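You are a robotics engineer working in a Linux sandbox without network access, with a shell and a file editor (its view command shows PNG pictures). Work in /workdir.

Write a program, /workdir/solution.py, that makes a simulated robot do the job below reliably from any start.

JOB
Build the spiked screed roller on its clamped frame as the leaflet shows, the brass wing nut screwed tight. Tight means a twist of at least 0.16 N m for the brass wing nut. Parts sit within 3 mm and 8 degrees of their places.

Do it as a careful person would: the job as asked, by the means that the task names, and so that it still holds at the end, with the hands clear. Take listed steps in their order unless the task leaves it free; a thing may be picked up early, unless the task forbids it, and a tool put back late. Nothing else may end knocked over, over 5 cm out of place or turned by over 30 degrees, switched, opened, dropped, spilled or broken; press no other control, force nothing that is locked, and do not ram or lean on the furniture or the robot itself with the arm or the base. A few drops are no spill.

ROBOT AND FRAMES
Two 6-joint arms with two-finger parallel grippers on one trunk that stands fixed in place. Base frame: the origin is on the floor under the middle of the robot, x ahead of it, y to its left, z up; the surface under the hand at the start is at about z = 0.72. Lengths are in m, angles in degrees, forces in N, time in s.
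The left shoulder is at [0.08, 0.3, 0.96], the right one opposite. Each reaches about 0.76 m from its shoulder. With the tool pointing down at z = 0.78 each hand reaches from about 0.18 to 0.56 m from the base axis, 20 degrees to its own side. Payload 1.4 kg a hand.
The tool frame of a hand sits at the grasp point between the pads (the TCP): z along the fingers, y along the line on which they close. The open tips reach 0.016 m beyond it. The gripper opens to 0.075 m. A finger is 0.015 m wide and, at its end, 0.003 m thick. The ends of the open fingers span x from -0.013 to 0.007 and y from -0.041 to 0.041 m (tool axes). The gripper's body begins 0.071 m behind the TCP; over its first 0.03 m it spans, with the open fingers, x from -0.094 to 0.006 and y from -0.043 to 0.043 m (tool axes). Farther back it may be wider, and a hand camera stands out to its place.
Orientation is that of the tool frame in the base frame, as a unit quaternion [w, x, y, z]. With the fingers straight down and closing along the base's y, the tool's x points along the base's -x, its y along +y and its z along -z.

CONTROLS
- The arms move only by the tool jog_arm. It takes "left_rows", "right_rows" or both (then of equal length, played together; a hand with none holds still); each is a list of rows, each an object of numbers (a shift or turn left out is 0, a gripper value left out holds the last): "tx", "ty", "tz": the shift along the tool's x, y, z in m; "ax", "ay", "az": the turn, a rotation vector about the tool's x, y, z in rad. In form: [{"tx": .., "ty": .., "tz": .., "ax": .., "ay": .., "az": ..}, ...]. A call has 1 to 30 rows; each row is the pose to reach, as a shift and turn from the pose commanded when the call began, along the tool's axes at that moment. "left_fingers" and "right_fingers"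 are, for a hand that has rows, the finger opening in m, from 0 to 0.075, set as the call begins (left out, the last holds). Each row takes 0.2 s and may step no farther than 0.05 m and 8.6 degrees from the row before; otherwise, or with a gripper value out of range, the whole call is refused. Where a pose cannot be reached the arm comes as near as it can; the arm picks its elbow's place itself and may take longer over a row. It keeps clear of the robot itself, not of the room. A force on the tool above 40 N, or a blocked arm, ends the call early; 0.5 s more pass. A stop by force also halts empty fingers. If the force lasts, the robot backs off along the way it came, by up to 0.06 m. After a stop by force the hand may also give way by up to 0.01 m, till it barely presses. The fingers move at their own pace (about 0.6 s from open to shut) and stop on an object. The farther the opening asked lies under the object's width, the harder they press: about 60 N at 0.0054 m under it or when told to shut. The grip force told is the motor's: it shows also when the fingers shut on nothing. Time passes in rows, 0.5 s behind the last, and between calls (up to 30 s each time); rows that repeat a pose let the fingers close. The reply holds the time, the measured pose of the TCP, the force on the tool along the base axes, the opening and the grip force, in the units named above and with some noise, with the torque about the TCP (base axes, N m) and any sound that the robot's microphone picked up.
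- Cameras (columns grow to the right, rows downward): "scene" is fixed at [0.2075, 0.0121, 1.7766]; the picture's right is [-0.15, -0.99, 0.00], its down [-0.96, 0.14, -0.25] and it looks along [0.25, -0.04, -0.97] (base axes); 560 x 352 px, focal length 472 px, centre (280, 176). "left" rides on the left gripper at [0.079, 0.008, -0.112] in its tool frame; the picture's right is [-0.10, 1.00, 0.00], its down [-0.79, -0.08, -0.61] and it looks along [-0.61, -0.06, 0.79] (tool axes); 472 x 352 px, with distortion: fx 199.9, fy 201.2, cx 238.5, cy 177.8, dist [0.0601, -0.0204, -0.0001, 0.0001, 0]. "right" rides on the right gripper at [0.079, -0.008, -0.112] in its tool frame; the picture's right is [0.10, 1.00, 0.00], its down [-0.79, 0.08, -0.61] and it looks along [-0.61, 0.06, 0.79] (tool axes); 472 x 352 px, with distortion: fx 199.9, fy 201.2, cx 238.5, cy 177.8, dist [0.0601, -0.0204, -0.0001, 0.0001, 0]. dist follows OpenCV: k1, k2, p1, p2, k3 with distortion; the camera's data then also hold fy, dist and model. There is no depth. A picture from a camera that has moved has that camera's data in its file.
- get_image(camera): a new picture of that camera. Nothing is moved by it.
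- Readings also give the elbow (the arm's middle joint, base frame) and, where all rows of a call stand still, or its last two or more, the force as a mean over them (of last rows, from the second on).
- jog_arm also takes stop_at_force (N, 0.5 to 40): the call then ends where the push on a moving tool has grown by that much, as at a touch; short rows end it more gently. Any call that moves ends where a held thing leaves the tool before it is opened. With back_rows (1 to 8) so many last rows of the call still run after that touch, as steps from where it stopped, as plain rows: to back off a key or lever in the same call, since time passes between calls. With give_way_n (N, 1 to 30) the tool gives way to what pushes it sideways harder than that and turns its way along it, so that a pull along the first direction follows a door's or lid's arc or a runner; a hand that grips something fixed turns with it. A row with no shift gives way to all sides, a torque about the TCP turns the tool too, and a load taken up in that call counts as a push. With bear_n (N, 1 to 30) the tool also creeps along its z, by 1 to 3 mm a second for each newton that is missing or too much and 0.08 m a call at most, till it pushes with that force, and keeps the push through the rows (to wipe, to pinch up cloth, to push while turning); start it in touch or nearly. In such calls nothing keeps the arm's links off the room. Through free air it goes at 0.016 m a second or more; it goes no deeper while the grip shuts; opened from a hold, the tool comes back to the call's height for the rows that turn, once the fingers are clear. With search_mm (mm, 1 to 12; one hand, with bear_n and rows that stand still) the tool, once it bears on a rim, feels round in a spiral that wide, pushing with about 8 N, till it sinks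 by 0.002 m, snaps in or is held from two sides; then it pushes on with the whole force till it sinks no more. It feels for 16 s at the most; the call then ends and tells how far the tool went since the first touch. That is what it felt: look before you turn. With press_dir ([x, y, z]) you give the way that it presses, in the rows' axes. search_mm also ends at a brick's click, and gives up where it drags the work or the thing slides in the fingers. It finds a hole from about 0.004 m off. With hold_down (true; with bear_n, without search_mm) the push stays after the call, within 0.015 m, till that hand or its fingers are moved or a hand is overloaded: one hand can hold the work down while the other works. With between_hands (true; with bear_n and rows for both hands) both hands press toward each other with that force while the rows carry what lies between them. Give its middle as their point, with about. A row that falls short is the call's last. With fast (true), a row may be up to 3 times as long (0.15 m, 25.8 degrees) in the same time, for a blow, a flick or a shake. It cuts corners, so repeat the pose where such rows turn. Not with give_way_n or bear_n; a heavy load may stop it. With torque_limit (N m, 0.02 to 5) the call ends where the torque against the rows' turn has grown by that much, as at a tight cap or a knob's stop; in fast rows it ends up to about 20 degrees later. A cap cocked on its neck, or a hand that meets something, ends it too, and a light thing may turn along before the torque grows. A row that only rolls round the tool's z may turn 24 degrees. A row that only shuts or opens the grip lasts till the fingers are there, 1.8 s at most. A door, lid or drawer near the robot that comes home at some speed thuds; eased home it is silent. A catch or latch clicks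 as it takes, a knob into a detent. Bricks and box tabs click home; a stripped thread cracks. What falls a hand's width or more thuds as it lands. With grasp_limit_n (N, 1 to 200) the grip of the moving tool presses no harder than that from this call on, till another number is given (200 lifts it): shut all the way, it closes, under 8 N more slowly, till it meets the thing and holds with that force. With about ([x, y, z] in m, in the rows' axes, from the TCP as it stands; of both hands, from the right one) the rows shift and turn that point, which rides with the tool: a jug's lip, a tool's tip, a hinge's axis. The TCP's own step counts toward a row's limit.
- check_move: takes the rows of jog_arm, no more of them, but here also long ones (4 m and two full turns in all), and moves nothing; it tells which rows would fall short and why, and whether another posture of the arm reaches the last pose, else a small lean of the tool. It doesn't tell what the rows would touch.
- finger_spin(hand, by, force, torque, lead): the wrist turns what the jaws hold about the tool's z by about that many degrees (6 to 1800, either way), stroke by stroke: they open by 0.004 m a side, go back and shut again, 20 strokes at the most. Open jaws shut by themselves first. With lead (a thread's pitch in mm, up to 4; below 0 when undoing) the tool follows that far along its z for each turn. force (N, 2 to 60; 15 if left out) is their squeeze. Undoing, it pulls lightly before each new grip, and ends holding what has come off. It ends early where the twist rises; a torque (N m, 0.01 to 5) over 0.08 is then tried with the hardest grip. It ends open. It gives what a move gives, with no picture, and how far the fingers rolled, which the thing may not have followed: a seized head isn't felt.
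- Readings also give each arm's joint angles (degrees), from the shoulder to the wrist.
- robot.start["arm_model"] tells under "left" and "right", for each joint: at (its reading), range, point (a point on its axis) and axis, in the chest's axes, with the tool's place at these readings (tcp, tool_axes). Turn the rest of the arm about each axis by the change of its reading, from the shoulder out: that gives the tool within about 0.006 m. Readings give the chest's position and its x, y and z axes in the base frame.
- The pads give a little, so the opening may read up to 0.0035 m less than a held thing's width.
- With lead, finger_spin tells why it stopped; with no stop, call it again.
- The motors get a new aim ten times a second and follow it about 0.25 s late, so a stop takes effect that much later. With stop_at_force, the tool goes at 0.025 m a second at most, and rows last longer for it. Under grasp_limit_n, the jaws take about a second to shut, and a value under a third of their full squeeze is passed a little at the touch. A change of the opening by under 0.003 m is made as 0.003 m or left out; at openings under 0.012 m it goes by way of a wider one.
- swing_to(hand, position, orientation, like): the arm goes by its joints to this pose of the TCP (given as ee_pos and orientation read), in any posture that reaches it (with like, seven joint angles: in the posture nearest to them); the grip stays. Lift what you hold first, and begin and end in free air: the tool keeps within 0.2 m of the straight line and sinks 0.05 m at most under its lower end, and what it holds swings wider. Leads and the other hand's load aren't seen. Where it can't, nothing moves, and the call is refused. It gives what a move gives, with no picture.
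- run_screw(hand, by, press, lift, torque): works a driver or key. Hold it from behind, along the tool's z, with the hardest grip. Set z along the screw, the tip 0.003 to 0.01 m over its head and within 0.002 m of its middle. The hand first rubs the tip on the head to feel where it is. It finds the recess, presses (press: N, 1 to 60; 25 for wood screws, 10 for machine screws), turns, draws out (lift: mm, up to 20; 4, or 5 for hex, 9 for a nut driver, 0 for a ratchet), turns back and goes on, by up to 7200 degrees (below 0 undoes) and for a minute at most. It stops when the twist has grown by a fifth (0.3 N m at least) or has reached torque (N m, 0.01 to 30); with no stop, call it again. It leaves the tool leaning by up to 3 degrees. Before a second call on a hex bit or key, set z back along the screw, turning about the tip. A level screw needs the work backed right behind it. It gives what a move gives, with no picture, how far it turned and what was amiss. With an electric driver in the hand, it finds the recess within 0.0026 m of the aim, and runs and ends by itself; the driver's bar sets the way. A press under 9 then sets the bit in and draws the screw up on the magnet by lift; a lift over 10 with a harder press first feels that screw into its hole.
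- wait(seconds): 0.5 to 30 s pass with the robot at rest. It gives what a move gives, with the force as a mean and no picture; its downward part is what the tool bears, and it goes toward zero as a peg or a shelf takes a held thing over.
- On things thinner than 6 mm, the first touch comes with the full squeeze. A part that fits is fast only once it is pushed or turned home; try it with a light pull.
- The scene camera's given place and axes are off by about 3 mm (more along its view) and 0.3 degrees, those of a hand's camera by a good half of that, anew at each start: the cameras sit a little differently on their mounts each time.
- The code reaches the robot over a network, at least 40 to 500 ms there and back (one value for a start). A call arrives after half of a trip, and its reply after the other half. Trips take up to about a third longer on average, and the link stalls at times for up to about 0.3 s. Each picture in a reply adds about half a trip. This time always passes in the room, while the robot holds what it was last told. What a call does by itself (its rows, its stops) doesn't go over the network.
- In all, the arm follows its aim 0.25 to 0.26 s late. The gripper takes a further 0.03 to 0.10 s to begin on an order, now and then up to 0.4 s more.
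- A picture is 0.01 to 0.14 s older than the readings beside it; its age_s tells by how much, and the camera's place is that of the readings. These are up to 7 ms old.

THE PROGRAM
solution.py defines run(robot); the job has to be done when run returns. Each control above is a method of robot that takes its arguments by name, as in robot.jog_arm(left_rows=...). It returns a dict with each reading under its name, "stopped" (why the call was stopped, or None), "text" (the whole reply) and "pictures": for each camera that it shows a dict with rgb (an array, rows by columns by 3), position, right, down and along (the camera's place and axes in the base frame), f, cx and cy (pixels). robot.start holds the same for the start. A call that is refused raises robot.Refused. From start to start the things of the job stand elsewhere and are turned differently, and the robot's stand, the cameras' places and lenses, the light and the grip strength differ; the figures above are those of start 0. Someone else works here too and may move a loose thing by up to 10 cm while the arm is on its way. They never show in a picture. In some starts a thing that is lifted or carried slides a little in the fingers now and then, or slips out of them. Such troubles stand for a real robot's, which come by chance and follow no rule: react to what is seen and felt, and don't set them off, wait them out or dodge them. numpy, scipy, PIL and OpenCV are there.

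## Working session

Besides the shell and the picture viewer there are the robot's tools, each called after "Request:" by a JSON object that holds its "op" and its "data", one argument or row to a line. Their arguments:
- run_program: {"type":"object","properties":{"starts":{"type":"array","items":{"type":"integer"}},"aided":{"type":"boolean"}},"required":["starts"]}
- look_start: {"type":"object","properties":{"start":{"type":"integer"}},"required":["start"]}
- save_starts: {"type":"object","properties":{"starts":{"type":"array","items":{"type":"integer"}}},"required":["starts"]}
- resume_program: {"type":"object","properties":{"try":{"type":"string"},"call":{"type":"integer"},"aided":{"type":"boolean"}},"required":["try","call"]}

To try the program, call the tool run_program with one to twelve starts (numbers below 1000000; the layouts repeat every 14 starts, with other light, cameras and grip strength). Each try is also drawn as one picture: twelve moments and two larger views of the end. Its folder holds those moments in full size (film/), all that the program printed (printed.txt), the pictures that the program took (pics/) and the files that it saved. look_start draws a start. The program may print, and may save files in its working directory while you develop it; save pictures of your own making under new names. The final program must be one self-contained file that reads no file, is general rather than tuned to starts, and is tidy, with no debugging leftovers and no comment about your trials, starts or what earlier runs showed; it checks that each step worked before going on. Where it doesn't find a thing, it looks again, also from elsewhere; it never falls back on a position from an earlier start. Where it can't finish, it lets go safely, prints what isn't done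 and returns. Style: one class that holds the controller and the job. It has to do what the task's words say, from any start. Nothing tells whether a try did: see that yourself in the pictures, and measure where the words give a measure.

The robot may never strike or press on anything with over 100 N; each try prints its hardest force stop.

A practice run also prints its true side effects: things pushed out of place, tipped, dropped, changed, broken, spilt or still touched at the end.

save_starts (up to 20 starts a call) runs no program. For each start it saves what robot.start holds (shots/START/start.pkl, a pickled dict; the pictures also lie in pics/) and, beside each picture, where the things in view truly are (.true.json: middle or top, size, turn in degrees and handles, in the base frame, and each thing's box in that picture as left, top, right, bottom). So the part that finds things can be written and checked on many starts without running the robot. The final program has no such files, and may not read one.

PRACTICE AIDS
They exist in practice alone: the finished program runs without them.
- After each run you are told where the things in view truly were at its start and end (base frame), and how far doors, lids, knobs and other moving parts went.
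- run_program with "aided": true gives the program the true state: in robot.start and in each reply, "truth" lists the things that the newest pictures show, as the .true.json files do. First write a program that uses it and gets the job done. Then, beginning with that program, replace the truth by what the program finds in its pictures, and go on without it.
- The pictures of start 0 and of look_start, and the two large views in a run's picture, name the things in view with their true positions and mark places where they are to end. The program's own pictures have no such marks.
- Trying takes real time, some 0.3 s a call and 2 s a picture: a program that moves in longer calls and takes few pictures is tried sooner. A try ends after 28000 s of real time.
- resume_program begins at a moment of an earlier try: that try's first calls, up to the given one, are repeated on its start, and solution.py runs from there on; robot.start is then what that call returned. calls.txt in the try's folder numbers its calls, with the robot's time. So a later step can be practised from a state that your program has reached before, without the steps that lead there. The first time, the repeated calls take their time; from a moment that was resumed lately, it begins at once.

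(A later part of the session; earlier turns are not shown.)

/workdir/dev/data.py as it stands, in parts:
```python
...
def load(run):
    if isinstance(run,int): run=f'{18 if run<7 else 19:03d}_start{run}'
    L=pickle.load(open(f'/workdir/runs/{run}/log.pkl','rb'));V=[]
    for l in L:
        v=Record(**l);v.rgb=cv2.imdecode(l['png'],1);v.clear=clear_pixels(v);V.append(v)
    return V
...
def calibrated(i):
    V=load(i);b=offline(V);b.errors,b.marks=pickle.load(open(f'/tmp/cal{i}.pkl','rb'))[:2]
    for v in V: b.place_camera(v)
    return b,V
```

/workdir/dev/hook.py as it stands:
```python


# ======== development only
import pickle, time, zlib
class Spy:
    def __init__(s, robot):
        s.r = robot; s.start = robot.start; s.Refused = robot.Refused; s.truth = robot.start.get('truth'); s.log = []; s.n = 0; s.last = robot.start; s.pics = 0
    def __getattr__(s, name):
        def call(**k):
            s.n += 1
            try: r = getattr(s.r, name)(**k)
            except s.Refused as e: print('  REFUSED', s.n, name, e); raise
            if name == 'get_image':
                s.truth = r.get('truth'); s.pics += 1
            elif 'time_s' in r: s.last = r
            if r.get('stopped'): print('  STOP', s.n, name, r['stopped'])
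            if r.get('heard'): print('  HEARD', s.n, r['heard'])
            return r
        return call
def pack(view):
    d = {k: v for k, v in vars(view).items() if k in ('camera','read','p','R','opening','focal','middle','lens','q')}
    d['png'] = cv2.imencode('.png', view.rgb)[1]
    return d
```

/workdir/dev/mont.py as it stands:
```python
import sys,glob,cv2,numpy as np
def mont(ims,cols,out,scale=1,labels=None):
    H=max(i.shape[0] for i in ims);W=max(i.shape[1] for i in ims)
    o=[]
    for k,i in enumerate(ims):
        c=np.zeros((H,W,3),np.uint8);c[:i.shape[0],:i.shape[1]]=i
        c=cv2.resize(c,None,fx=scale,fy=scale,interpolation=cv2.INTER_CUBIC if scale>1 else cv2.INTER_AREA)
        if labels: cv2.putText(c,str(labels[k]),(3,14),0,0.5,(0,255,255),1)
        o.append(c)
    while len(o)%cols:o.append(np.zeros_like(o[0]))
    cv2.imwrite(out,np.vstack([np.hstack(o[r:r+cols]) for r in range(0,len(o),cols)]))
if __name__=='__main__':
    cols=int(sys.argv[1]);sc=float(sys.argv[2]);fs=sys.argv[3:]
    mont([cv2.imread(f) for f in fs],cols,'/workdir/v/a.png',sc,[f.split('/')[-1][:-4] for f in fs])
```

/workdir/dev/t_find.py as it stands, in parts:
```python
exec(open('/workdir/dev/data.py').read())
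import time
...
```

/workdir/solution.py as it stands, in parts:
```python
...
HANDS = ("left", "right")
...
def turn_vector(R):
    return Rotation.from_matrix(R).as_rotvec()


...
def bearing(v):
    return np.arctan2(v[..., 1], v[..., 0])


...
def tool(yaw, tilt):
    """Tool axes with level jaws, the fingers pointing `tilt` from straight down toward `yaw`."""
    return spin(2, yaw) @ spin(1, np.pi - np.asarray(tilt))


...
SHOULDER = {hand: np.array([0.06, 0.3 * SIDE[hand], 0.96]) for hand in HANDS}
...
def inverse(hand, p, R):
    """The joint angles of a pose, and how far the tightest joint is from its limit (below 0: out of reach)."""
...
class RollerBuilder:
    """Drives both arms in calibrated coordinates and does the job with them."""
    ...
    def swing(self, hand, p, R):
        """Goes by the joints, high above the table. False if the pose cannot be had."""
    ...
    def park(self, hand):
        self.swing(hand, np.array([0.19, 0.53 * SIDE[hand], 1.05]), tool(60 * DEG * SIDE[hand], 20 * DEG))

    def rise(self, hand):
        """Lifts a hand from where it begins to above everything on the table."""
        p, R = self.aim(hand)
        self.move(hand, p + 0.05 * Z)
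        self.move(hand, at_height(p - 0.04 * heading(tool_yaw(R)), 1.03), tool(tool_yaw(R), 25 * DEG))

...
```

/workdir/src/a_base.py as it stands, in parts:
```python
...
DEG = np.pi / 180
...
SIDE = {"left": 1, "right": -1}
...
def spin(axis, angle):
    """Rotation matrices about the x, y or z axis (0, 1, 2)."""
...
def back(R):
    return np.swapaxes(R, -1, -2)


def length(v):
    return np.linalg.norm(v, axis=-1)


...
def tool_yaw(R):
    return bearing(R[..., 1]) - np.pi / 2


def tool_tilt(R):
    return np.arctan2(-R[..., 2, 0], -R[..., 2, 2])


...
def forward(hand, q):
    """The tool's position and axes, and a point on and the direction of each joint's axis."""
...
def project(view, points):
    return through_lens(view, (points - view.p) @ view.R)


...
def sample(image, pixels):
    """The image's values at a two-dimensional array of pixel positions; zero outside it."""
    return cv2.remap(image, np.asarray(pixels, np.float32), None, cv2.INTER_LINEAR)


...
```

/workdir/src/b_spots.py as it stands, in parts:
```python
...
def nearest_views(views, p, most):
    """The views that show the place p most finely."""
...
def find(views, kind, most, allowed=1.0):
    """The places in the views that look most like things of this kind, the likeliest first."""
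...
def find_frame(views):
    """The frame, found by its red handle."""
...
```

View /workdir/v/a.png

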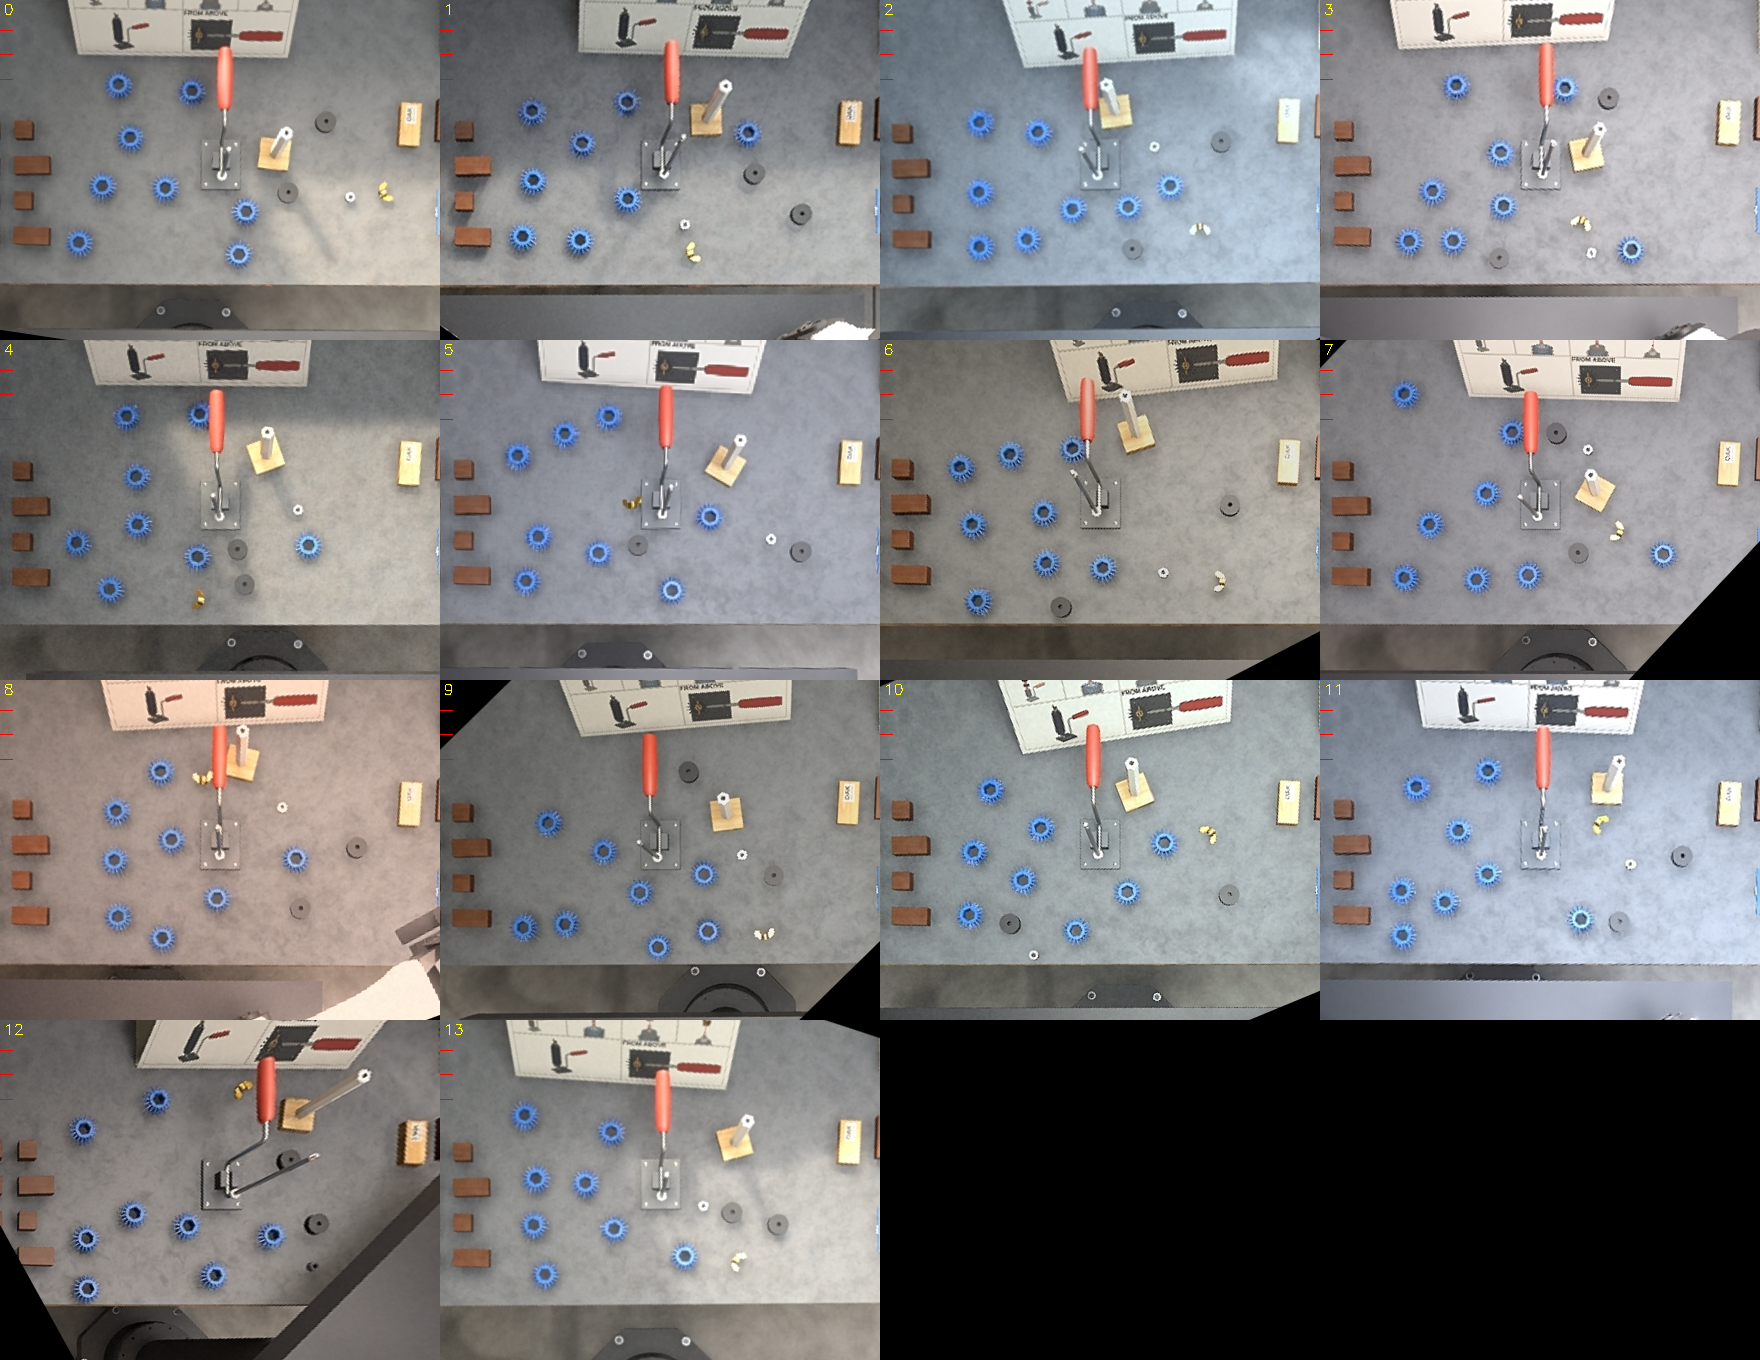

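```bash
cd /workdir
cat > /tmp/a.py <<'E'
exec(open('/workdir/dev/data.py').read())
F=pickle.load(open('/tmp/frames.pkl','rb'));ims=[]
for i in (0,8,12,10):
    b,V=calibrated(i);p,R=F[i];W=nearest_views(V,p+R@[.3,0,.08],8)
    def patch(x):
        x0,yaw,lean=x;s,y=np.meshgrid(np.arange(.01,.2,.003),np.arange(-.15,.15,.003),indexing='ij')
        G=(np.dstack([s*np.sin(lean),y,s*np.cos(lean)])@spin(2,yaw).T+[x0,0,0])@R.T+p
        A=[];M=[]
        for v in W:
            uv=project(v,G);a=sample(v.g,uv);m=sample(v.clear,uv)>.9
            if m.sum()>500: A.append((a-a[m].mean())/a[m].std()*m);M.append(m)
        return np.array(A),np.array(M)
    for v in W: v.g=cv2.GaussianBlur(v.rgb[...,1].astype(np.float32),(0,0),1.5)
    def cost(x):
        A,M=patch(x);return -((A.sum(0)**2-(A**2).sum(0)).sum()/(M.sum(0)**2-M.sum(0)).sum())
    from scipy.optimize import minimize
    x=min(([x0,y*DEG,l*DEG] for x0 in (.24,.26) for y in (-8,0,8) for l in (20,30,40,50)),key=cost)
    r=minimize(cost,x,method='Nelder-Mead',options=dict(initial_simplex=np.array(x)+np.vstack([[0,0,0],np.diag([.01,.05,.08])])))
    print(i,r.x*[1000,1/DEG,1/DEG],r.fun)
E
python /tmp/a.py; sed -n 1,200p dev/phys.py
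```

```text
0 [241.54  -0.46  29.79] -0.8762045768475919
8 [263.13   2.48  29.39] -0.9008455858901575
12 [255.86  -0.64  30.51] -0.8331367936377155
10 [228.82   9.35  30.  ] -0.8185146203836283
from dl import *
np.set_printoptions(precision=1,suppress=True,linewidth=200)
AX=np.array([0.458,-0.050,0.935]);Z=np.array([0,0,1.])
def safe(d,h): sg=1 if h=='left' else -1; d.tswing(h,[0.30,sg*0.2,1.0],tool(-sg*25,40))
def pick(d,h,P,yaw,tilt,w,z=0.0175,name=None):
    P=np.array(P);R=tool(yaw,tilt);k=(0.72+z-P[2])/np.cos(np.radians(tilt)) if P[2]<0.75 else 0.004
    g=P-R[:,2]*k+R[:,0]*0.002;g[2]=0.72+z if P[2]<0.75 else g[2]
    pre=g+Z*0.05 if P[2]<0.75 else g-R[:,2]*0.05
    d.tswing(h,np.r_[pre[:2]-0.03*R[:2,2],0.97],R);d.tline(h,pre,R,fingers=w);d.tline(h,g,R,step=0.01);d.settle(h,g,R,tol=0.001,n=4);d.pic(h,'pregrasp')
    d.grip(h,0.0);print('w',d.last[h+'_gripper_width'],d.last[h+'_grasp_force'])
    p,R1=d.true(h);off=R1.T@(P-p);off[1]=0
    d.tline(h,g+Z*0.04,R,step=0.01);d.tline(h,np.r_[g[:2]-0.04*R[:2,2],0.97 if P[2]<0.75 else 1.03],R)
    return off
def look(d,h,name,off,tag=''):
    d.pic(h,tag);p,R=d.true(h)
    T=[t for t in d.log[-1]['truth'] if t['name']==name];t=min(T,key=lambda t:np.linalg.norm(t['centre']-p))
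    o=R.T@(t['centre']-p);print('  held',name,'off',off*1000,'true',o*1000,'yaw',t['yaw'],'tilt',t['tilt'],'tool yaw %.1f'%np.degrees(np.arctan2(-R[0,1],R[1,1])))
    return o,t
def sweep(d,h,top,R,tries=3,depth=-3.5):
    u=np.cross(R[:,1],Z);v=R[:,1];A=np.c_[u,v,Z];pos=lambda:A.T@(d.true(h)[0]-top)*1000
    for k in range(tries):
        t=top-u*0.004+Z*0.004+v*[0,0.0012,-0.0012][k]
        d.tline(h,t+Z*0.004,R);d.tline(h,t,R);d.settle(h,t,R,ztol=0.002,tol=0.0005,n=5);a=pos()
        d.line(h,d.cmd[h][0]-Z*0.011-u*0.002,step=0.002);b=pos()
        d.line(h,d.cmd[h][0]+u*0.008,step=0.0006);c=pos()
        d.line(h,d.cmd[h][0]-Z*0.005-u*0.004,step=0.002);e=pos()
        print('  sweep',a,b,c,e,d.last[h+'_ft_force'])
        if e[2]<depth: return True
        d.line(h,d.cmd[h][0]+Z*0.02,step=0.005)
    return False
def down(d,h,top,R,dz,w):
    u=np.cross(R[:,1],Z);A=np.c_[u,R[:,1],Z]
    d.tline(h,top-Z*dz,R,step=0.005);print('  down',dz,A.T@(d.true(h)[0]-top)*1000,d.last[h+'_ft_force'],d.last[h+'_moment'])
    r=d.grip(h,w);print('  heard',r.get('heard'))
    r=d.line(h,d.cmd[h][0]-R[:,2]*0.06-u*0.02);print('  heard',r.get('heard'));d.pic(h,'after')
    print('  stack',[(t['name'][:7],t['centre'][2],t['yaw'],t['tilt']) for t in d.log[-1]['truth'] if np.hypot(*(t['centre']-AX)[:2])<0.01])
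    d.tline(h,np.r_[d.cmd[h][0][:2],1.0],R)
    return [t for t in d.log[-1]['truth'] if t['name']=='six-sided core']
```

```bash
cd /workdir && cat > /tmp/probe.py <<'E'
def run(robot):
    b = RollerBuilder(Spy(robot)); h='right'; log=[]
    for k in HANDS: b.rise(k); b.park(k)
    b.swing(h, np.array([.36,-.25,.9]), tool(0.2,30*DEG))
    p0,R0=b.command[h]; rng=np.random.default_rng(1); shown=0
    while len(log)<260:
        p=np.array([rng.uniform(.13,.36),rng.uniform(-.45,.25),rng.choice([.7375,.7375,.82])]); yaw=bearing(p-SHOULDER[h])+rng.uniform(-1.6,1.6); tilt=rng.choice([-25,-10,5,20,30,40,45])*DEG
        R=tool(yaw,tilt); q,m=inverse(h,p,R)
        if m<3*DEG: continue
        rows=[dict(zip(("tx","ty","tz","ax","ay","az"),np.r_[(p-p0)@R0,turn_vector(R0.T@R)].tolist()))]
        r=robot.check_move(right_rows=rows); log.append((p,R,q,{k:v for k,v in r.items() if k!='pictures'}))
    pickle.dump(log,open('log.pkl','wb'))
E
cat src/*.py dev/hook.py /tmp/probe.py > solution.py
```

```text
(no output)
```

Request:
{"op": "run_program", "data": {
  "starts": [0],
  "aided": true
}}

```text
start 0: the program ran to its end; ended at 45 s after 267 calls; force stops 0; side effects: none; picture: runs/020_start0/film.png
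truly, at the start (base frame, m): six-sided core middle [0.508, -0.156, 0.798], turned -96.0 degrees; spike ring middle [0.308, -0.086, 0.728], turned 174.0 degrees; spike ring middle [0.394, -0.1, 0.728], turned -7.0 degrees; spike ring middle [0.439, 0.061, 0.728], turned -27.0 degrees; spike ring middle [0.443, 0.186, 0.728], turned -119.0 degrees; spike ring middle [0.33, 0.232, 0.728], turned 45.0 degrees; spike ring middle [0.539, 0.131, 0.728], turned -2.0 degrees; spike ring middle [0.633, 0.009, 0.728], turned 121.0 degrees; spike ring middle [0.645, 0.155, 0.728], turned -83.0 degrees; end disc middle [0.574, -0.259, 0.726], turned 6.0 degrees; end disc middle [0.433, -0.184, 0.726], turned 179.0 degrees; steel collar middle [0.424, -0.308, 0.725], turned -45.0 degrees; brass wing nut middle [0.434, -0.378, 0.728], turned 26.0 degrees; square walnut block middle [0.413, 0.342, 0.73], turned -91.0 degrees; short walnut block middle [0.343, 0.325, 0.73], turned -91.0 degrees; short walnut block middle [0.483, 0.325, 0.73], turned -89.0 degrees
truly, at the end (base frame, m): six-sided core middle [0.508, -0.156, 0.798], turned -96.0 degrees; spike ring middle [0.308, -0.086, 0.728], turned 174.0 degrees; spike ring middle [0.394, -0.1, 0.728], turned -7.0 degrees; spike ring middle [0.439, 0.061, 0.728], turned -27.0 degrees; spike ring middle [0.443, 0.186, 0.728], turned -119.0 degrees; spike ring middle [0.33, 0.232, 0.728], turned 45.0 degrees; spike ring middle [0.539, 0.131, 0.728], turned -2.0 degrees; spike ring middle [0.633, 0.009, 0.728], turned 121.0 degrees; spike ring middle [0.645, 0.155, 0.728], turned -83.0 degrees; end disc middle [0.574, -0.259, 0.726], turned 6.0 degrees; end disc middle [0.433, -0.184, 0.726], turned 179.0 degrees; steel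 collar middle [0.424, -0.308, 0.725], turned -45.0 degrees; brass wing nut middle [0.434, -0.378, 0.728], turned 26.0 degrees; peg block middle [0.508, -0.156, 0.74], turned -96.0 degrees; oak sample middle [0.568, -0.425, 0.728], turned -3.0 degrees; blue mailer left inner wall middle [0.396, -0.514, 0.721], turned to -0.0 degrees (shut 90.0, open 0.0)
truly, parts that move: blue mailer left inner wall turns from 90 (shut) to 0 (open) degrees: -0 at the start, -0 to -0 on the way, -0 at the end; blue mailer left wall top turns from 90 (shut) to 0 (open) degrees: -0 at the start, -0 to -0 on the way, -0 at the end
```

```bash
cd /workdir && cat > /tmp/a.py <<'E'
exec(open('/workdir/dev/data.py').read())
import re,collections
L=pickle.load(open('runs/020_start0/log.pkl','rb'))
print(L[0][3])
C=collections.Counter();ex={}
for l in L:
    k=re.sub(r'-?[\d.]+','#',l[3]['text'])[:150];C[k]+=1;ex[k]=l
for k,n in C.most_common(6): print(n,{a:b for a,b in ex[k][3].items()})
E
python /tmp/a.py
```

```text
{'stopped': None, 'text': "right hand would fall short: row 1 (row 1: the arm would meet the robot's body; short by 0.036 m and 6.0 degrees; no clear posture reaches the last pose from here; it does with the tool turned by [-3.0, 13.0, -7.0] degrees about the base axes)", 'right hand would fall short': "row 1 (row 1: the arm would meet the robot's body; short by 0.036 m and 6.0 degrees; no clear posture reaches the last pose from here; it does with the tool turned by [-3.0, 13.0, -7.0] degrees about the base axes)", 'truth': [{'name': 'six-sided core', 'centre': [0.508, -0.156, 0.798], 'size': [0.02, 0.023, 0.128], 'yaw': -96.0, 'tilt': 0, 'foot_top_z': [0.734, 0.862]}, {'name': 'spike ring', 'centre': [0.308, -0.086, 0.728], 'size': [0.058, 0.057, 0.016], 'yaw': 174.0, 'tilt':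 0, 'foot_top_z': [0.72, 0.736]}, {'name': 'spike ring', 'centre': [0.394, -0.1, 0.728], 'size': [0.058, 0.057, 0.016], 'yaw': -7.0, 'tilt': 0, 'foot_top_z': [0.72, 0.736]}, {'name': 'spike ring', 'centre': [0.439, 0.061, 0.728], 'size': [0.058, 0.057, 0.016], 'yaw': -27.0, 'tilt': 0, 'foot_top_z': [0.72, 0.736]}, {'name': 'spike ring', 'centre': [0.443, 0.186, 0.728], 'size': [0.058, 0.057, 0.016], 'yaw': -119.0, 'tilt': 0, 'foot_top_z': [0.72, 0.736]}, {'name': 'spike ring', 'centre': [0.33, 0.232, 0.728], 'size': [0.058, 0.057, 0.016], 'yaw': 45.0, 'tilt': 0, 'foot_top_z': [0.72, 0.736]}, {'name': 'spike ring', 'centre': [0.539, 0.131, 0.728], 'size': [0.058, 0.057, 0.016], 'yaw': -2.0, 'tilt': 0, 'foot_top_z': [0.72, 0.736]}, {'name': 'spike ring', 'centre': [0.633, 0.009, 0.728], 'size': [0.058, 0.057, 0.016], 'yaw': 121.0, 'tilt': 0, 'foot_top_z': [0.72, 0.736]}, {'name': 'spike ring', 'centre': [0.645, 0.155, 0.728], 'size': [0.058, 0.057, 0.016], 'yaw': -83.0, 'tilt': 0, 'foot_top_z': [0.72, 0.736]}, {'name': 'end disc', 'centre': [0.574, -0.259, 0.726], 'size': [0.04, 0.04, 0.012], 'yaw': 6.0, 'tilt': 0, 'foot_top_z': [0.72, 0.732]}, {'name': 'end disc', 'centre': [0.433, -0.184, 0.726], 'size': [0.04, 0.04, 0.012], 'yaw': 179.0, 'tilt': 0, 'foot_top_z': [0.72, 0.732]}, {'name': 'steel collar', 'centre': [0.424, -0.308, 0.725], 'size': [0.018, 0.018, 0.01], 'yaw': -45.0, 'tilt': 0, 'foot_top_z': [0.72, 0.73]}, {'name': 'brass wing nut', 'centre': [0.434, -0.378, 0.728], 'size': [0.04, 0.016, 0.021], 'yaw': 26.0, 'tilt': 90, 'foot_top_z': [0.72, 0.736]}, {'name': 'peg block', 'centre': [0.508, -0.156, 0.74], 'size': [0.06, 0.06, 0.04], 'yaw': -96.0, 'tilt': 0, 'foot_top_z': [0.72, 0.76]}, {'name': 'oak sample', 'centre': [0.568, -0.425, 0.728], 'size': [0.084, 0.04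, 0.016], 'yaw': -3.0, 'tilt': 0, 'foot_top_z': [0.72, 0.736]}, {'name': 'blue mailer left inner wall', 'centre': [0.396, -0.514, 0.721], 'handles': [[0.396, -0.492, 0.721]], 'moves': 'turns', 'axis': [1.0, 0.0, 0.0], 'pivot': [0.396, -0.544, 0.721], 'now': -0.0, 'shut_open': [90.0, 0.0]}]}
138 {'stopped': None, 'text': 'every row is in reach', 'every row is in reach': '', 'truth': [{'name': 'six-sided core', 'centre': [0.508, -0.156, 0.798], 'size': [0.02, 0.023, 0.128], 'yaw': -96.0, 'tilt': 0, 'foot_top_z': [0.734, 0.862]}, {'name': 'spike ring', 'centre': [0.308, -0.086, 0.728], 'size': [0.058, 0.057, 0.016], 'yaw': 174.0, 'tilt': 0, 'foot_top_z': [0.72, 0.736]}, {'name': 'spike ring', 'centre': [0.394, -0.1, 0.728], 'size': [0.058, 0.057, 0.016], 'yaw': -7.0, 'tilt': 0, 'foot_top_z': [0.72, 0.736]}, {'name': 'spike ring', 'centre': [0.439, 0.061, 0.728], 'size': [0.058, 0.057, 0.016], 'yaw': -27.0, 'tilt': 0, 'foot_top_z': [0.72, 0.736]}, {'name': 'spike ring', 'centre': [0.443, 0.186, 0.728], 'size': [0.058, 0.057, 0.016], 'yaw': -119.0, 'tilt': 0, 'foot_top_z': [0.72, 0.736]}, {'name': 'spike ring', 'centre': [0.33, 0.232, 0.728], 'size': [0.058, 0.057, 0.016], 'yaw': 45.0, 'tilt': 0, 'foot_top_z': [0.72, 0.736]}, {'name': 'spike ring', 'centre': [0.539, 0.131, 0.728], 'size': [0.058, 0.057, 0.016], 'yaw': -2.0, 'tilt': 0, 'foot_top_z': [0.72, 0.736]}, {'name': 'spike ring', 'centre': [0.633, 0.009, 0.728], 'size': [0.058, 0.057, 0.016], 'yaw': 121.0, 'tilt': 0, 'foot_top_z': [0.72, 0.736]}, {'name': 'spike ring', 'centre': [0.645, 0.155, 0.728], 'size': [0.058, 0.057, 0.016], 'yaw': -83.0, 'tilt': 0, 'foot_top_z': [0.72, 0.736]}, {'name': 'end disc', 'centre': [0.574, -0.259, 0.726], 'size': [0.04, 0.04, 0.012], 'yaw': 6.0, 'tilt': 0, 'foot_top_z': [0.72, 0.732]},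 {'name': 'end disc', 'centre': [0.433, -0.184, 0.726], 'size': [0.04, 0.04, 0.012], 'yaw': 179.0, 'tilt': 0, 'foot_top_z': [0.72, 0.732]}, {'name': 'steel collar', 'centre': [0.424, -0.308, 0.725], 'size': [0.018, 0.018, 0.01], 'yaw': -45.0, 'tilt': 0, 'foot_top_z': [0.72, 0.73]}, {'name': 'brass wing nut', 'centre': [0.434, -0.378, 0.728], 'size': [0.04, 0.016, 0.021], 'yaw': 26.0, 'tilt': 90, 'foot_top_z': [0.72, 0.736]}, {'name': 'peg block', 'centre': [0.508, -0.156, 0.74], 'size': [0.06, 0.06, 0.04], 'yaw': -96.0, 'tilt': 0, 'foot_top_z': [0.72, 0.76]}, {'name': 'oak sample', 'centre': [0.568, -0.425, 0.728], 'size': [0.084, 0.04, 0.016], 'yaw': -3.0, 'tilt': 0, 'foot_top_z': [0.72, 0.736]}, {'name': 'blue mailer left inner wall', 'centre': [0.396, -0.514, 0.721], 'handles': [[0.396, -0.492, 0.721]], 'moves': 'turns', 'axis': [1.0, 0.0, 0.0], 'pivot': [0.396, -0.544, 0.721], 'now': -0.0, 'shut_open': [90.0, 0.0]}]}
116 {'stopped': None, 'text': "right hand would fall short: row 1 (row 1: the arm would meet the robot's body; short by 0.131 m and 35.0 degrees; no clear posture reaches the last pose from here)", 'right hand would fall short': "row 1 (row 1: the arm would meet the robot's body; short by 0.131 m and 35.0 degrees; no clear posture reaches the last pose from here)", 'truth': [{'name': 'six-sided core', 'centre': [0.508, -0.156, 0.798], 'size': [0.02, 0.023, 0.128], 'yaw': -96.0, 'tilt': 0, 'foot_top_z': [0.734, 0.862]}, {'name': 'spike ring', 'centre': [0.308, -0.086, 0.728], 'size': [0.058, 0.057, 0.016], 'yaw': 174.0, 'tilt': 0, 'foot_top_z': [0.72, 0.736]}, {'name': 'spike ring', 'centre': [0.394, -0.1, 0.728], 'size': [0.058, 0.057, 0.016], 'yaw': -7.0, 'tilt': 0, 'foot_top_z': [0.72, 0.736]}, {'name': 'spike ring', 'centre': [0.439, 0.061, 0.728], 'size':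 [0.058, 0.057, 0.016], 'yaw': -27.0, 'tilt': 0, 'foot_top_z': [0.72, 0.736]}, {'name': 'spike ring', 'centre': [0.443, 0.186, 0.728], 'size': [0.058, 0.057, 0.016], 'yaw': -119.0, 'tilt': 0, 'foot_top_z': [0.72, 0.736]}, {'name': 'spike ring', 'centre': [0.33, 0.232, 0.728], 'size': [0.058, 0.057, 0.016], 'yaw': 45.0, 'tilt': 0, 'foot_top_z': [0.72, 0.736]}, {'name': 'spike ring', 'centre': [0.539, 0.131, 0.728], 'size': [0.058, 0.057, 0.016], 'yaw': -2.0, 'tilt': 0, 'foot_top_z': [0.72, 0.736]}, {'name': 'spike ring', 'centre': [0.633, 0.009, 0.728], 'size': [0.058, 0.057, 0.016], 'yaw': 121.0, 'tilt': 0, 'foot_top_z': [0.72, 0.736]}, {'name': 'spike ring', 'centre': [0.645, 0.155, 0.728], 'size': [0.058, 0.057, 0.016], 'yaw': -83.0, 'tilt': 0, 'foot_top_z': [0.72, 0.736]}, {'name': 'end disc', 'centre': [0.574, -0.259, 0.726], 'size': [0.04, 0.04, 0.012], 'yaw': 6.0, 'tilt': 0, 'foot_top_z': [0.72, 0.732]}, {'name': 'end disc', 'centre': [0.433, -0.184, 0.726], 'size': [0.04, 0.04, 0.012], 'yaw': 179.0, 'tilt': 0, 'foot_top_z': [0.72, 0.732]}, {'name': 'steel collar', 'centre': [0.424, -0.308, 0.725], 'size': [0.018, 0.018, 0.01], 'yaw': -45.0, 'tilt': 0, 'foot_top_z': [0.72, 0.73]}, {'name': 'brass wing nut', 'centre': [0.434, -0.378, 0.728], 'size': [0.04, 0.016, 0.021], 'yaw': 26.0, 'tilt': 90, 'foot_top_z': [0.72, 0.736]}, {'name': 'peg block', 'centre': [0.508, -0.156, 0.74], 'size': [0.06, 0.06, 0.04], 'yaw': -96.0, 'tilt': 0, 'foot_top_z': [0.72, 0.76]}, {'name': 'oak sample', 'centre': [0.568, -0.425, 0.728], 'size': [0.084, 0.04, 0.016], 'yaw': -3.0, 'tilt': 0, 'foot_top_z': [0.72, 0.736]}, {'name': 'blue mailer left inner wall', 'centre': [0.396, -0.514, 0.721], 'handles': [[0.396, -0.492, 0.721]], 'moves': 'turns', 'axis': [1.0, 0.0, 0.0], 'pivot': [0.396,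 -0.544, 0.721], 'now': -0.0, 'shut_open': [90.0, 0.0]}]}
6 {'stopped': None, 'text': "right hand would fall short: row 1 (row 1: the arm would meet the robot's body; short by 0.089 m and 26.0 degrees; another posture of the arm reaches the last pose)", 'right hand would fall short': "row 1 (row 1: the arm would meet the robot's body; short by 0.089 m and 26.0 degrees; another posture of the arm reaches the last pose)", 'truth': [{'name': 'six-sided core', 'centre': [0.508, -0.156, 0.798], 'size': [0.02, 0.023, 0.128], 'yaw': -96.0, 'tilt': 0, 'foot_top_z': [0.734, 0.862]}, {'name': 'spike ring', 'centre': [0.308, -0.086, 0.728], 'size': [0.058, 0.057, 0.016], 'yaw': 174.0, 'tilt': 0, 'foot_top_z': [0.72, 0.736]}, {'name': 'spike ring', 'centre': [0.394, -0.1, 0.728], 'size': [0.058, 0.057, 0.016], 'yaw': -7.0, 'tilt': 0, 'foot_top_z': [0.72, 0.736]}, {'name': 'spike ring', 'centre': [0.439, 0.061, 0.728], 'size': [0.058, 0.057, 0.016], 'yaw': -27.0, 'tilt': 0, 'foot_top_z': [0.72, 0.736]}, {'name': 'spike ring', 'centre': [0.443, 0.186, 0.728], 'size': [0.058, 0.057, 0.016], 'yaw': -119.0, 'tilt': 0, 'foot_top_z': [0.72, 0.736]}, {'name': 'spike ring', 'centre': [0.33, 0.232, 0.728], 'size': [0.058, 0.057, 0.016], 'yaw': 45.0, 'tilt': 0, 'foot_top_z': [0.72, 0.736]}, {'name': 'spike ring', 'centre': [0.539, 0.131, 0.728], 'size': [0.058, 0.057, 0.016], 'yaw': -2.0, 'tilt': 0, 'foot_top_z': [0.72, 0.736]}, {'name': 'spike ring', 'centre': [0.633, 0.009, 0.728], 'size': [0.058, 0.057, 0.016], 'yaw': 121.0, 'tilt': 0, 'foot_top_z': [0.72, 0.736]}, {'name': 'spike ring', 'centre': [0.645, 0.155, 0.728], 'size': [0.058, 0.057, 0.016], 'yaw': -83.0, 'tilt': 0, 'foot_top_z': [0.72, 0.736]}, {'name': 'end disc', 'centre': [0.574, -0.259, 0.726], 'size': [0.04, 0.04, 0.012], 'yaw':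 6.0, 'tilt': 0, 'foot_top_z': [0.72, 0.732]}, {'name': 'end disc', 'centre': [0.433, -0.184, 0.726], 'size': [0.04, 0.04, 0.012], 'yaw': 179.0, 'tilt': 0, 'foot_top_z': [0.72, 0.732]}, {'name': 'steel collar', 'centre': [0.424, -0.308, 0.725], 'size': [0.018, 0.018, 0.01], 'yaw': -45.0, 'tilt': 0, 'foot_top_z': [0.72, 0.73]}, {'name': 'brass wing nut', 'centre': [0.434, -0.378, 0.728], 'size': [0.04, 0.016, 0.021], 'yaw': 26.0, 'tilt': 90, 'foot_top_z': [0.72, 0.736]}, {'name': 'peg block', 'centre': [0.508, -0.156, 0.74], 'size': [0.06, 0.06, 0.04], 'yaw': -96.0, 'tilt': 0, 'foot_top_z': [0.72, 0.76]}, {'name': 'oak sample', 'centre': [0.568, -0.425, 0.728], 'size': [0.084, 0.04, 0.016], 'yaw': -3.0, 'tilt': 0, 'foot_top_z': [0.72, 0.736]}, {'name': 'blue mailer left inner wall', 'centre': [0.396, -0.514, 0.721], 'handles': [[0.396, -0.492, 0.721]], 'moves': 'turns', 'axis': [1.0, 0.0, 0.0], 'pivot': [0.396, -0.544, 0.721], 'now': -0.0, 'shut_open': [90.0, 0.0]}]}
```

```bash
cd /workdir && cat > src/b_ways.py <<'E'


# ---------------------------------------------------------------- keeping clear

def hand_balls(hand, opening):
    """Balls (x, y, z, radius) in tool axes that stand for the fingers, and those for the palm, wrist and camera."""
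    fingers = []
    for z in np.linspace(0.016, -0.06, 9):
        edge = np.interp(-z, (-0.016, 0.02, 0.04, 0.06), (-0.012, -0.055, -0.09, -0.1))
        thick = np.interp(-z, (-0.016, 0.02, 0.045), (0.003, 0.016, 0.028))
        fingers += [(x, side * (opening / 2 + y), z, 0) for x in np.linspace(edge, 0.005, 2 + int(-edge / 0.02))
                    for side in (-1, 1) for y in (0, thick)]
    rest = [(x, y, -0.08, 0.02) for x in (-0.076, -0.045, -0.013) for y in (-0.026, 0, 0.026)]
    rest += [(-0.046, 0, z, 0.031) for z in (-0.11, -0.135, -0.16, -0.18)]
    rest += [(x, 0, -0.121, 0.011) for x in (0, 0.02, 0.04, 0.06)] + [(0.085, 0.008 * SIDE[hand], -0.12, 0.018)]
    return np.array(fingers), np.array(rest)


def arm_balls(hand, q):
    """The centres of balls that stand for the forearm and the wrist's motors."""
    _, _, points, axes = forward(hand, q)
    elbow, wrist, bend = (points[:, j, None] for j in (2, 3, 4))
    return np.hstack([wrist + np.linspace(0, 0.7, 7)[:, None] * (elbow - wrist), (wrist + bend) / 2,
                      bend - np.array([[0], [0.03], [0.055]]) * axes[:, 4, None]])


def box_distance(points, low, high):
    outside = np.maximum(low - points, points - high)
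    return length(outside.clip(0)) + outside.max(-1).clip(None, 0)
E
cat > /tmp/a.py <<'E'
exec(open('/workdir/dev/data.py').read())
L=pickle.load(open('runs/020_start0/log.pkl','rb'))
p,R,q=(np.array([l[k] for l in L]) for k in range(3));ok=np.array(['every' in l[3]['text'] or 'another' in l[3]['text'] for l in L])
F,B=hand_balls('right',.075);H=np.vstack([F,B]);A=arm_balls('right',q)
P=np.hstack([H[:,:3]@back(R)+p[:,None],A]);r=np.r_[H[:,3],np.full(A.shape[1],.032)]
res=[]
for fx in np.arange(.08,.16,.005):
  for z0 in (.7,.8,.84,.86,.88,.9):
    for z1 in (.94,.96,.98,1.0,1.04):
      for y in (.3,.36,.42):
        d=(box_distance(P,np.array([-1,-y,z0]),np.array([fx,y,z1]))-r).min(1)
        for m in (0.01,0.02,.03): res.append((((d>m)!=ok).sum(),round(fx,3),z0,z1,y,m))
res.sort();print(res[:12])
_,fx,z0,z1,y,m=res[0];D=(box_distance(P,np.array([-1,-y,z0]),np.array([fx,y,z1]))-r);d=D.min(1)
for k in np.nonzero((d>m)!=ok)[0]: print(ok[k],'%.3f'%d[k],p[k],'yaw %.0f tilt %.0f'%(tool_yaw(R[k])/DEG,tool_tilt(R[k])/DEG),(q[k]/DEG).round(),D[k].argmin()-len(F),P[k,D[k].argmin()],L[k][3]['text'][75:125])
E
python /tmp/a.py
```

```text
[(np.int64(14), np.float64(0.145), 0.8, 0.94, 0.42, 0.01), (np.int64(14), np.float64(0.145), 0.8, 0.96, 0.42, 0.01), (np.int64(15), np.float64(0.14), 0.8, 0.94, 0.42, 0.01), (np.int64(15), np.float64(0.14), 0.8, 0.96, 0.42, 0.01), (np.int64(16), np.float64(0.13), 0.8, 0.94, 0.42, 0.02), (np.int64(16), np.float64(0.13), 0.8, 0.96, 0.42, 0.02), (np.int64(16), np.float64(0.145), 0.8, 0.98, 0.42, 0.01), (np.int64(16), np.float64(0.145), 0.8, 1.0, 0.42, 0.01), (np.int64(16), np.float64(0.15), 0.8, 0.94, 0.42, 0.01), (np.int64(17), np.float64(0.13), 0.8, 0.94, 0.36, 0.02), (np.int64(17), np.float64(0.13), 0.8, 0.96, 0.36, 0.02), (np.int64(17), np.float64(0.135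), 0.8, 0.94, 0.42, 0.02)]
True -0.002 [ 0.19 -0.45  0.82] yaw -7 tilt 30 [-58. -17. 159.  18. -23. -46.] 17 [ 0.06 -0.44  0.88] 
False 0.016 [ 0.28 -0.28  0.82] yaw -47 tilt 40 [ 24.  -7. 155.  17.  37.  66.] 17 [ 0.18 -0.18  0.86] ody; short by 0.01 m and 5.0 degrees; no clear pos
True 0.003 [0.25 0.1  0.82] yaw -246 tilt 5 [ 68.  48.  73.  56.  -4. -46.] -25 [0.15 0.16 0.89] 
False 0.012 [ 0.26 -0.18  0.82] yaw 51 tilt 40 [ 23. -17. 165.  -5. -17. -22.] 17 [ 0.18 -0.29  0.86] ody; short by 0.013 m and 4.0 degrees; no clear po
True -0.054 [ 0.22 -0.01  0.82] yaw -24 tilt 20 [ 64.  21. 117.  41.  20.  87.] 17 [0.1  0.03 0.9 ] 
True 0.009 [0.2  0.1  0.74] yaw 10 tilt -25 [ 59.  72.  55.  70. -19.  47.] 17 [0.17 0.08 0.88] 
False 0.014 [0.23 0.03 0.74] yaw 83 tilt 5 [ 65.  44. 102.  30.  -2. -18.] -1 [0.16 0.03 0.8 ] ody; short by 0.012 m and 3.0 degrees; no clear po
False 0.012 [ 0.23 -0.25  0.74] yaw -263 tilt 30 [  0.  16. 158.  10. -30. -98.] -49 [ 0.16 -0.21  0.83] ody; short by 0.004 m and 2.0 degrees; no clear po
True -0.002 [ 0.23 -0.26  0.82] yaw -256 tilt 5 [ 23.  -9. 151.  37.  -5. -81.] -25 [ 0.14 -0.18  0.89] 
True -0.051 [ 0.23 -0.37  0.82] yaw -0 tilt 20 [-25. -16. 157.  21.  -8. -24.] 17 [ 0.11 -0.38  0.9 ] 
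True 0.003 [ 0.24 -0.41  0.82] yaw 13 tilt 40 [-49. -14. 160.  12. -35. -55.] 14 [ 0.15 -0.43  0.9 ] ody; short by 0.035 m and 2.0 degrees; another pos
True -0.005 [ 0.21 -0.09  0.82] yaw -253 tilt 40 [ 39.   1. 148.  14. -36. -62.] -49 [ 0.14 -0.07  0.92] 
True -0.060 [ 0.24 -0.12  0.82] yaw -4 tilt 30 [ 54.  -2. 147.  17.  25.  54.] 17 [ 0.1  -0.12  0.88] 
True -0.005 [ 0.2  -0.29  0.82] yaw -1 tilt -10 [  2.   6. 142.  43.  -1.   3.] 17 [ 0.14 -0.3   0.95] 
```

```bash
cd /workdir && cat > /tmp/a.py <<'E'
exec(open('/workdir/dev/data.py').read())
L=pickle.load(open('runs/020_start0/log.pkl','rb'))
p,R,q=(np.array([l[k] for l in L]) for k in range(3));ok=np.array(['every' in l[3]['text'] or 'another' in l[3]['text'] for l in L])
F,B=hand_balls('right',.075);A=arm_balls('right',q)
for name,H in (('nocam',np.vstack([F,B[:-5]])),):
  P=np.hstack([H[:,:3]@back(R)+p[:,None],A]);r=np.r_[H[:,3],np.full(A.shape[1],.032)]
  res=[]
  for fx in np.arange(.09,.17,.005):
   for z0 in (.7,.8,.84,.86,.88,.9):
    for z1 in (.92,.94,.96,.98,1.0,1.04):
      for y in (.3,.36,.42):
        d=(box_distance(P,np.array([-1,-y,z0]),np.array([fx,y,z1]))-r).min(1)
        for m in (0.01,0.02,.03,.04): res.append((int(((d>m)!=ok).sum()),round(float(fx),3),z0,z1,y,m))
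  res.sort();print(name,res[:8])
  _,fx,z0,z1,y,m=res[0];D=(box_distance(P,np.array([-1,-y,z0]),np.array([fx,y,z1]))-r);d=D.min(1)
  for k in np.nonzero((d>m)!=ok)[0]: print(ok[k],'%.3f'%d[k],p[k],'yaw %.0f tilt %.0f'%(tool_yaw(R[k])/DEG,tool_tilt(R[k])/DEG),(q[k]/DEG).round(),D[k].argmin()-len(F),P[k,D[k].argmin()],L[k][3]['text'][78:115])
cam=p+R@[.085,-.008,-.12]
k=ok&(cam[:,0]<.16);print(np.c_[cam[k],[('another' in L[j][3]['text']) for j in np.nonzero(k)[0]]])
E
python /tmp/a.py
```

```text
nocam [(26, 0.135, 0.7, 1.0, 0.42, 0.02), (26, 0.135, 0.8, 1.0, 0.42, 0.02), (26, 0.14, 0.7, 1.04, 0.42, 0.02), (27, 0.115, 0.7, 1.0, 0.42, 0.04), (27, 0.115, 0.8, 1.0, 0.42, 0.04), (27, 0.12, 0.7, 0.96, 0.42, 0.04), (27, 0.12, 0.7, 0.98, 0.42, 0.04), (27, 0.12, 0.7, 1.0, 0.42, 0.04)]
False 0.035 [0.28 0.15 0.74] yaw 20 tilt 30 [68. 53. 85. 20. 22. 44.] 16 [0.2  0.04 1.02] ; short by 0.135 m and 3.0 degrees; n
False 0.030 [0.17 0.11 0.74] yaw -2 tilt -10 [66. 57. 79. 47. -9. 67.] -155 [0.16 0.07 0.72] ; short by 0.015 m and 1.0 degrees; n
True -0.010 [ 0.19 -0.45  0.82] yaw -7 tilt 30 [-58. -17. 159.  18. -23. -46.] 12 [ 0.14 -0.44  1.  ] 
False 0.057 [ 0.28 -0.28  0.82] yaw -47 tilt 40 [ 24.  -7. 155.  17.  37.  66.] 20 [ 0.22 -0.23  1.01] ; short by 0.01 m and 5.0 degrees; no
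False 0.034 [0.26 0.14 0.82] yaw 40 tilt 40 [ 69.  34. 105.   5.  18.  23.] 20 [0.2  0.07 1.01] ; short by 0.058 m and 4.0 degrees; n
True 0.013 [0.25 0.1  0.82] yaw -246 tilt 5 [ 68.  48.  73.  56.  -4. -46.] -25 [0.15 0.16 0.89] 
True -0.001 [0.28 0.14 0.74] yaw -24 tilt 45 [ 73.  72.  51.  64.  45. 101.] 19 [0.16 0.03 1.02] ; short by 0.178 m and 16.0 degrees; 
False 0.040 [0.24 0.17 0.74] yaw -18 tilt 5 [66. 67. 55. 57.  5. 84.] 19 [0.2  0.01 1.04] ; short by 0.101 m and 9.0 degrees; n
False 0.032 [0.21 0.16 0.74] yaw -4 tilt 5 [69. 64. 62. 53.  5. 73.] 19 [0.18 0.01 1.05] ; short by 0.101 m and 6.0 degrees; n
False 0.030 [ 0.2  -0.09  0.74] yaw 36 tilt -10 [ 52.  38. 119.  33.  -3.  15.] -53 [ 0.17 -0.04  0.78] ; short by 0.012 m and 2.0 degrees; n
False 0.048 [0.29 0.06 0.82] yaw 15 tilt 40 [ 64.  27. 115.  10.  29.  42.] 20 [0.21 0.02 1.01] ; short by 0.043 m and 1.0 degrees; n
False 0.024 [0.23 0.03 0.74] yaw 83 tilt 5 [ 65.  44. 102.  30.  -2. -18.] -1 [0.16 0.03 0.8 ] ; short by 0.012 m and 3.0 degrees; n
False 0.034 [ 0.25 -0.36  0.74] yaw -10 tilt 20 [-18.  13. 163. -15.  -3.  -8.] 14 [ 0.2  -0.35  1.01] ; short by 0.082 m and 9.0 degrees; n
False 0.022 [ 0.23 -0.25  0.74] yaw -263 tilt 30 [  0.  16. 158.  10. -30. -98.] -49 [ 0.16 -0.21  0.83] ; short by 0.004 m and 2.0 degrees; n
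True 0.008 [ 0.23 -0.26  0.82] yaw -256 tilt 5 [ 23.  -9. 151.  37.  -5. -81.] -25 [ 0.14 -0.18  0.89] 
False 0.037 [ 0.22 -0.3   0.74] yaw 39 tilt 5 [  5.  15. 158.   4.  -3. -34.] -1 [ 0.17 -0.26  0.8 ] ; short by 0.046 m and 8.0 degrees; n
False 0.028 [ 0.31 -0.37  0.82] yaw 15 tilt 45 [-31.  -8. 161.  -8. -31. -36.] 13 [ 0.19 -0.38  1.03] ; short by 0.03 m and 3.0 degrees; no
True -0.004 [ 0.24 -0.41  0.82] yaw 13 tilt 40 [-49. -14. 160.  12. -35. -55.] 20 [ 0.16 -0.42  1.01] ; short by 0.035 m and 2.0 degrees; a
False 0.040 [ 0.29 -0.36  0.74] yaw 14 tilt 30 [-21.  17. 161. -23. -16. -31.] 15 [ 0.2  -0.35  1.03] ; short by 0.058 m and 1.0 degrees; n
False 0.025 [0.18 0.   0.74] yaw 13 tilt -10 [ 60.  44. 106.  37.  -7.  47.] -153 [0.16 0.04 0.72] ; short by 0.01 m and 1.0 degrees; no
False 0.031 [0.2  0.15 0.74] yaw 8 tilt 5 [69. 63. 65. 50.  4. 61.] 18 [0.18 0.03 1.04] ; short by 0.1 m and 5.0 degrees; no 
True 0.005 [ 0.21 -0.09  0.82] yaw -253 tilt 40 [ 39.   1. 148.  14. -36. -62.] -49 [ 0.14 -0.07  0.92] 
True 0.006 [0.24 0.23 0.74] yaw 64 tilt 40 [72. 56. 86. -2.  5.  6.] 16 [0.17 0.05 1.01] 
False 0.042 [ 0.2  -0.27  0.74] yaw 11 tilt 5 [ 14.  13. 161.   2.   0.   2.] -1 [ 0.18 -0.2   0.8 ] ; short by 0.048 m and 5.0 degrees; n
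False 0.043 [ 0.25 -0.16  0.74] yaw -44 tilt 30 [ 47.  23. 143.  14.  30.  91.] 15 [ 0.2  -0.14  1.03] ; short by 0.091 m and 24.0 degrees; 
False 0.033 [ 0.22 -0.09  0.74] yaw 49 tilt 5 [ 52.  30. 130.  15.   0.   3.] -1 [ 0.17 -0.05  0.8 ] ; short by 0.035 m and 6.0 degrees; n
[[ 0.06 -0.44  0.88  0.  ]
 [ 0.15  0.19  0.76  1.  ]
 [ 0.1   0.03  0.9   0.  ]
 [ 0.16 -0.15  0.77  1.  ]
 [ 0.11 -0.38  0.9   0.  ]
 [ 0.14 -0.45  0.88  0.  ]
 [ 0.1  -0.45  0.86  1.  ]
 [ 0.16 -0.11  0.77  1.  ]
 [ 0.1  -0.12  0.88  0.  ]
 [ 0.14 -0.3   0.95  0.  ]]
```

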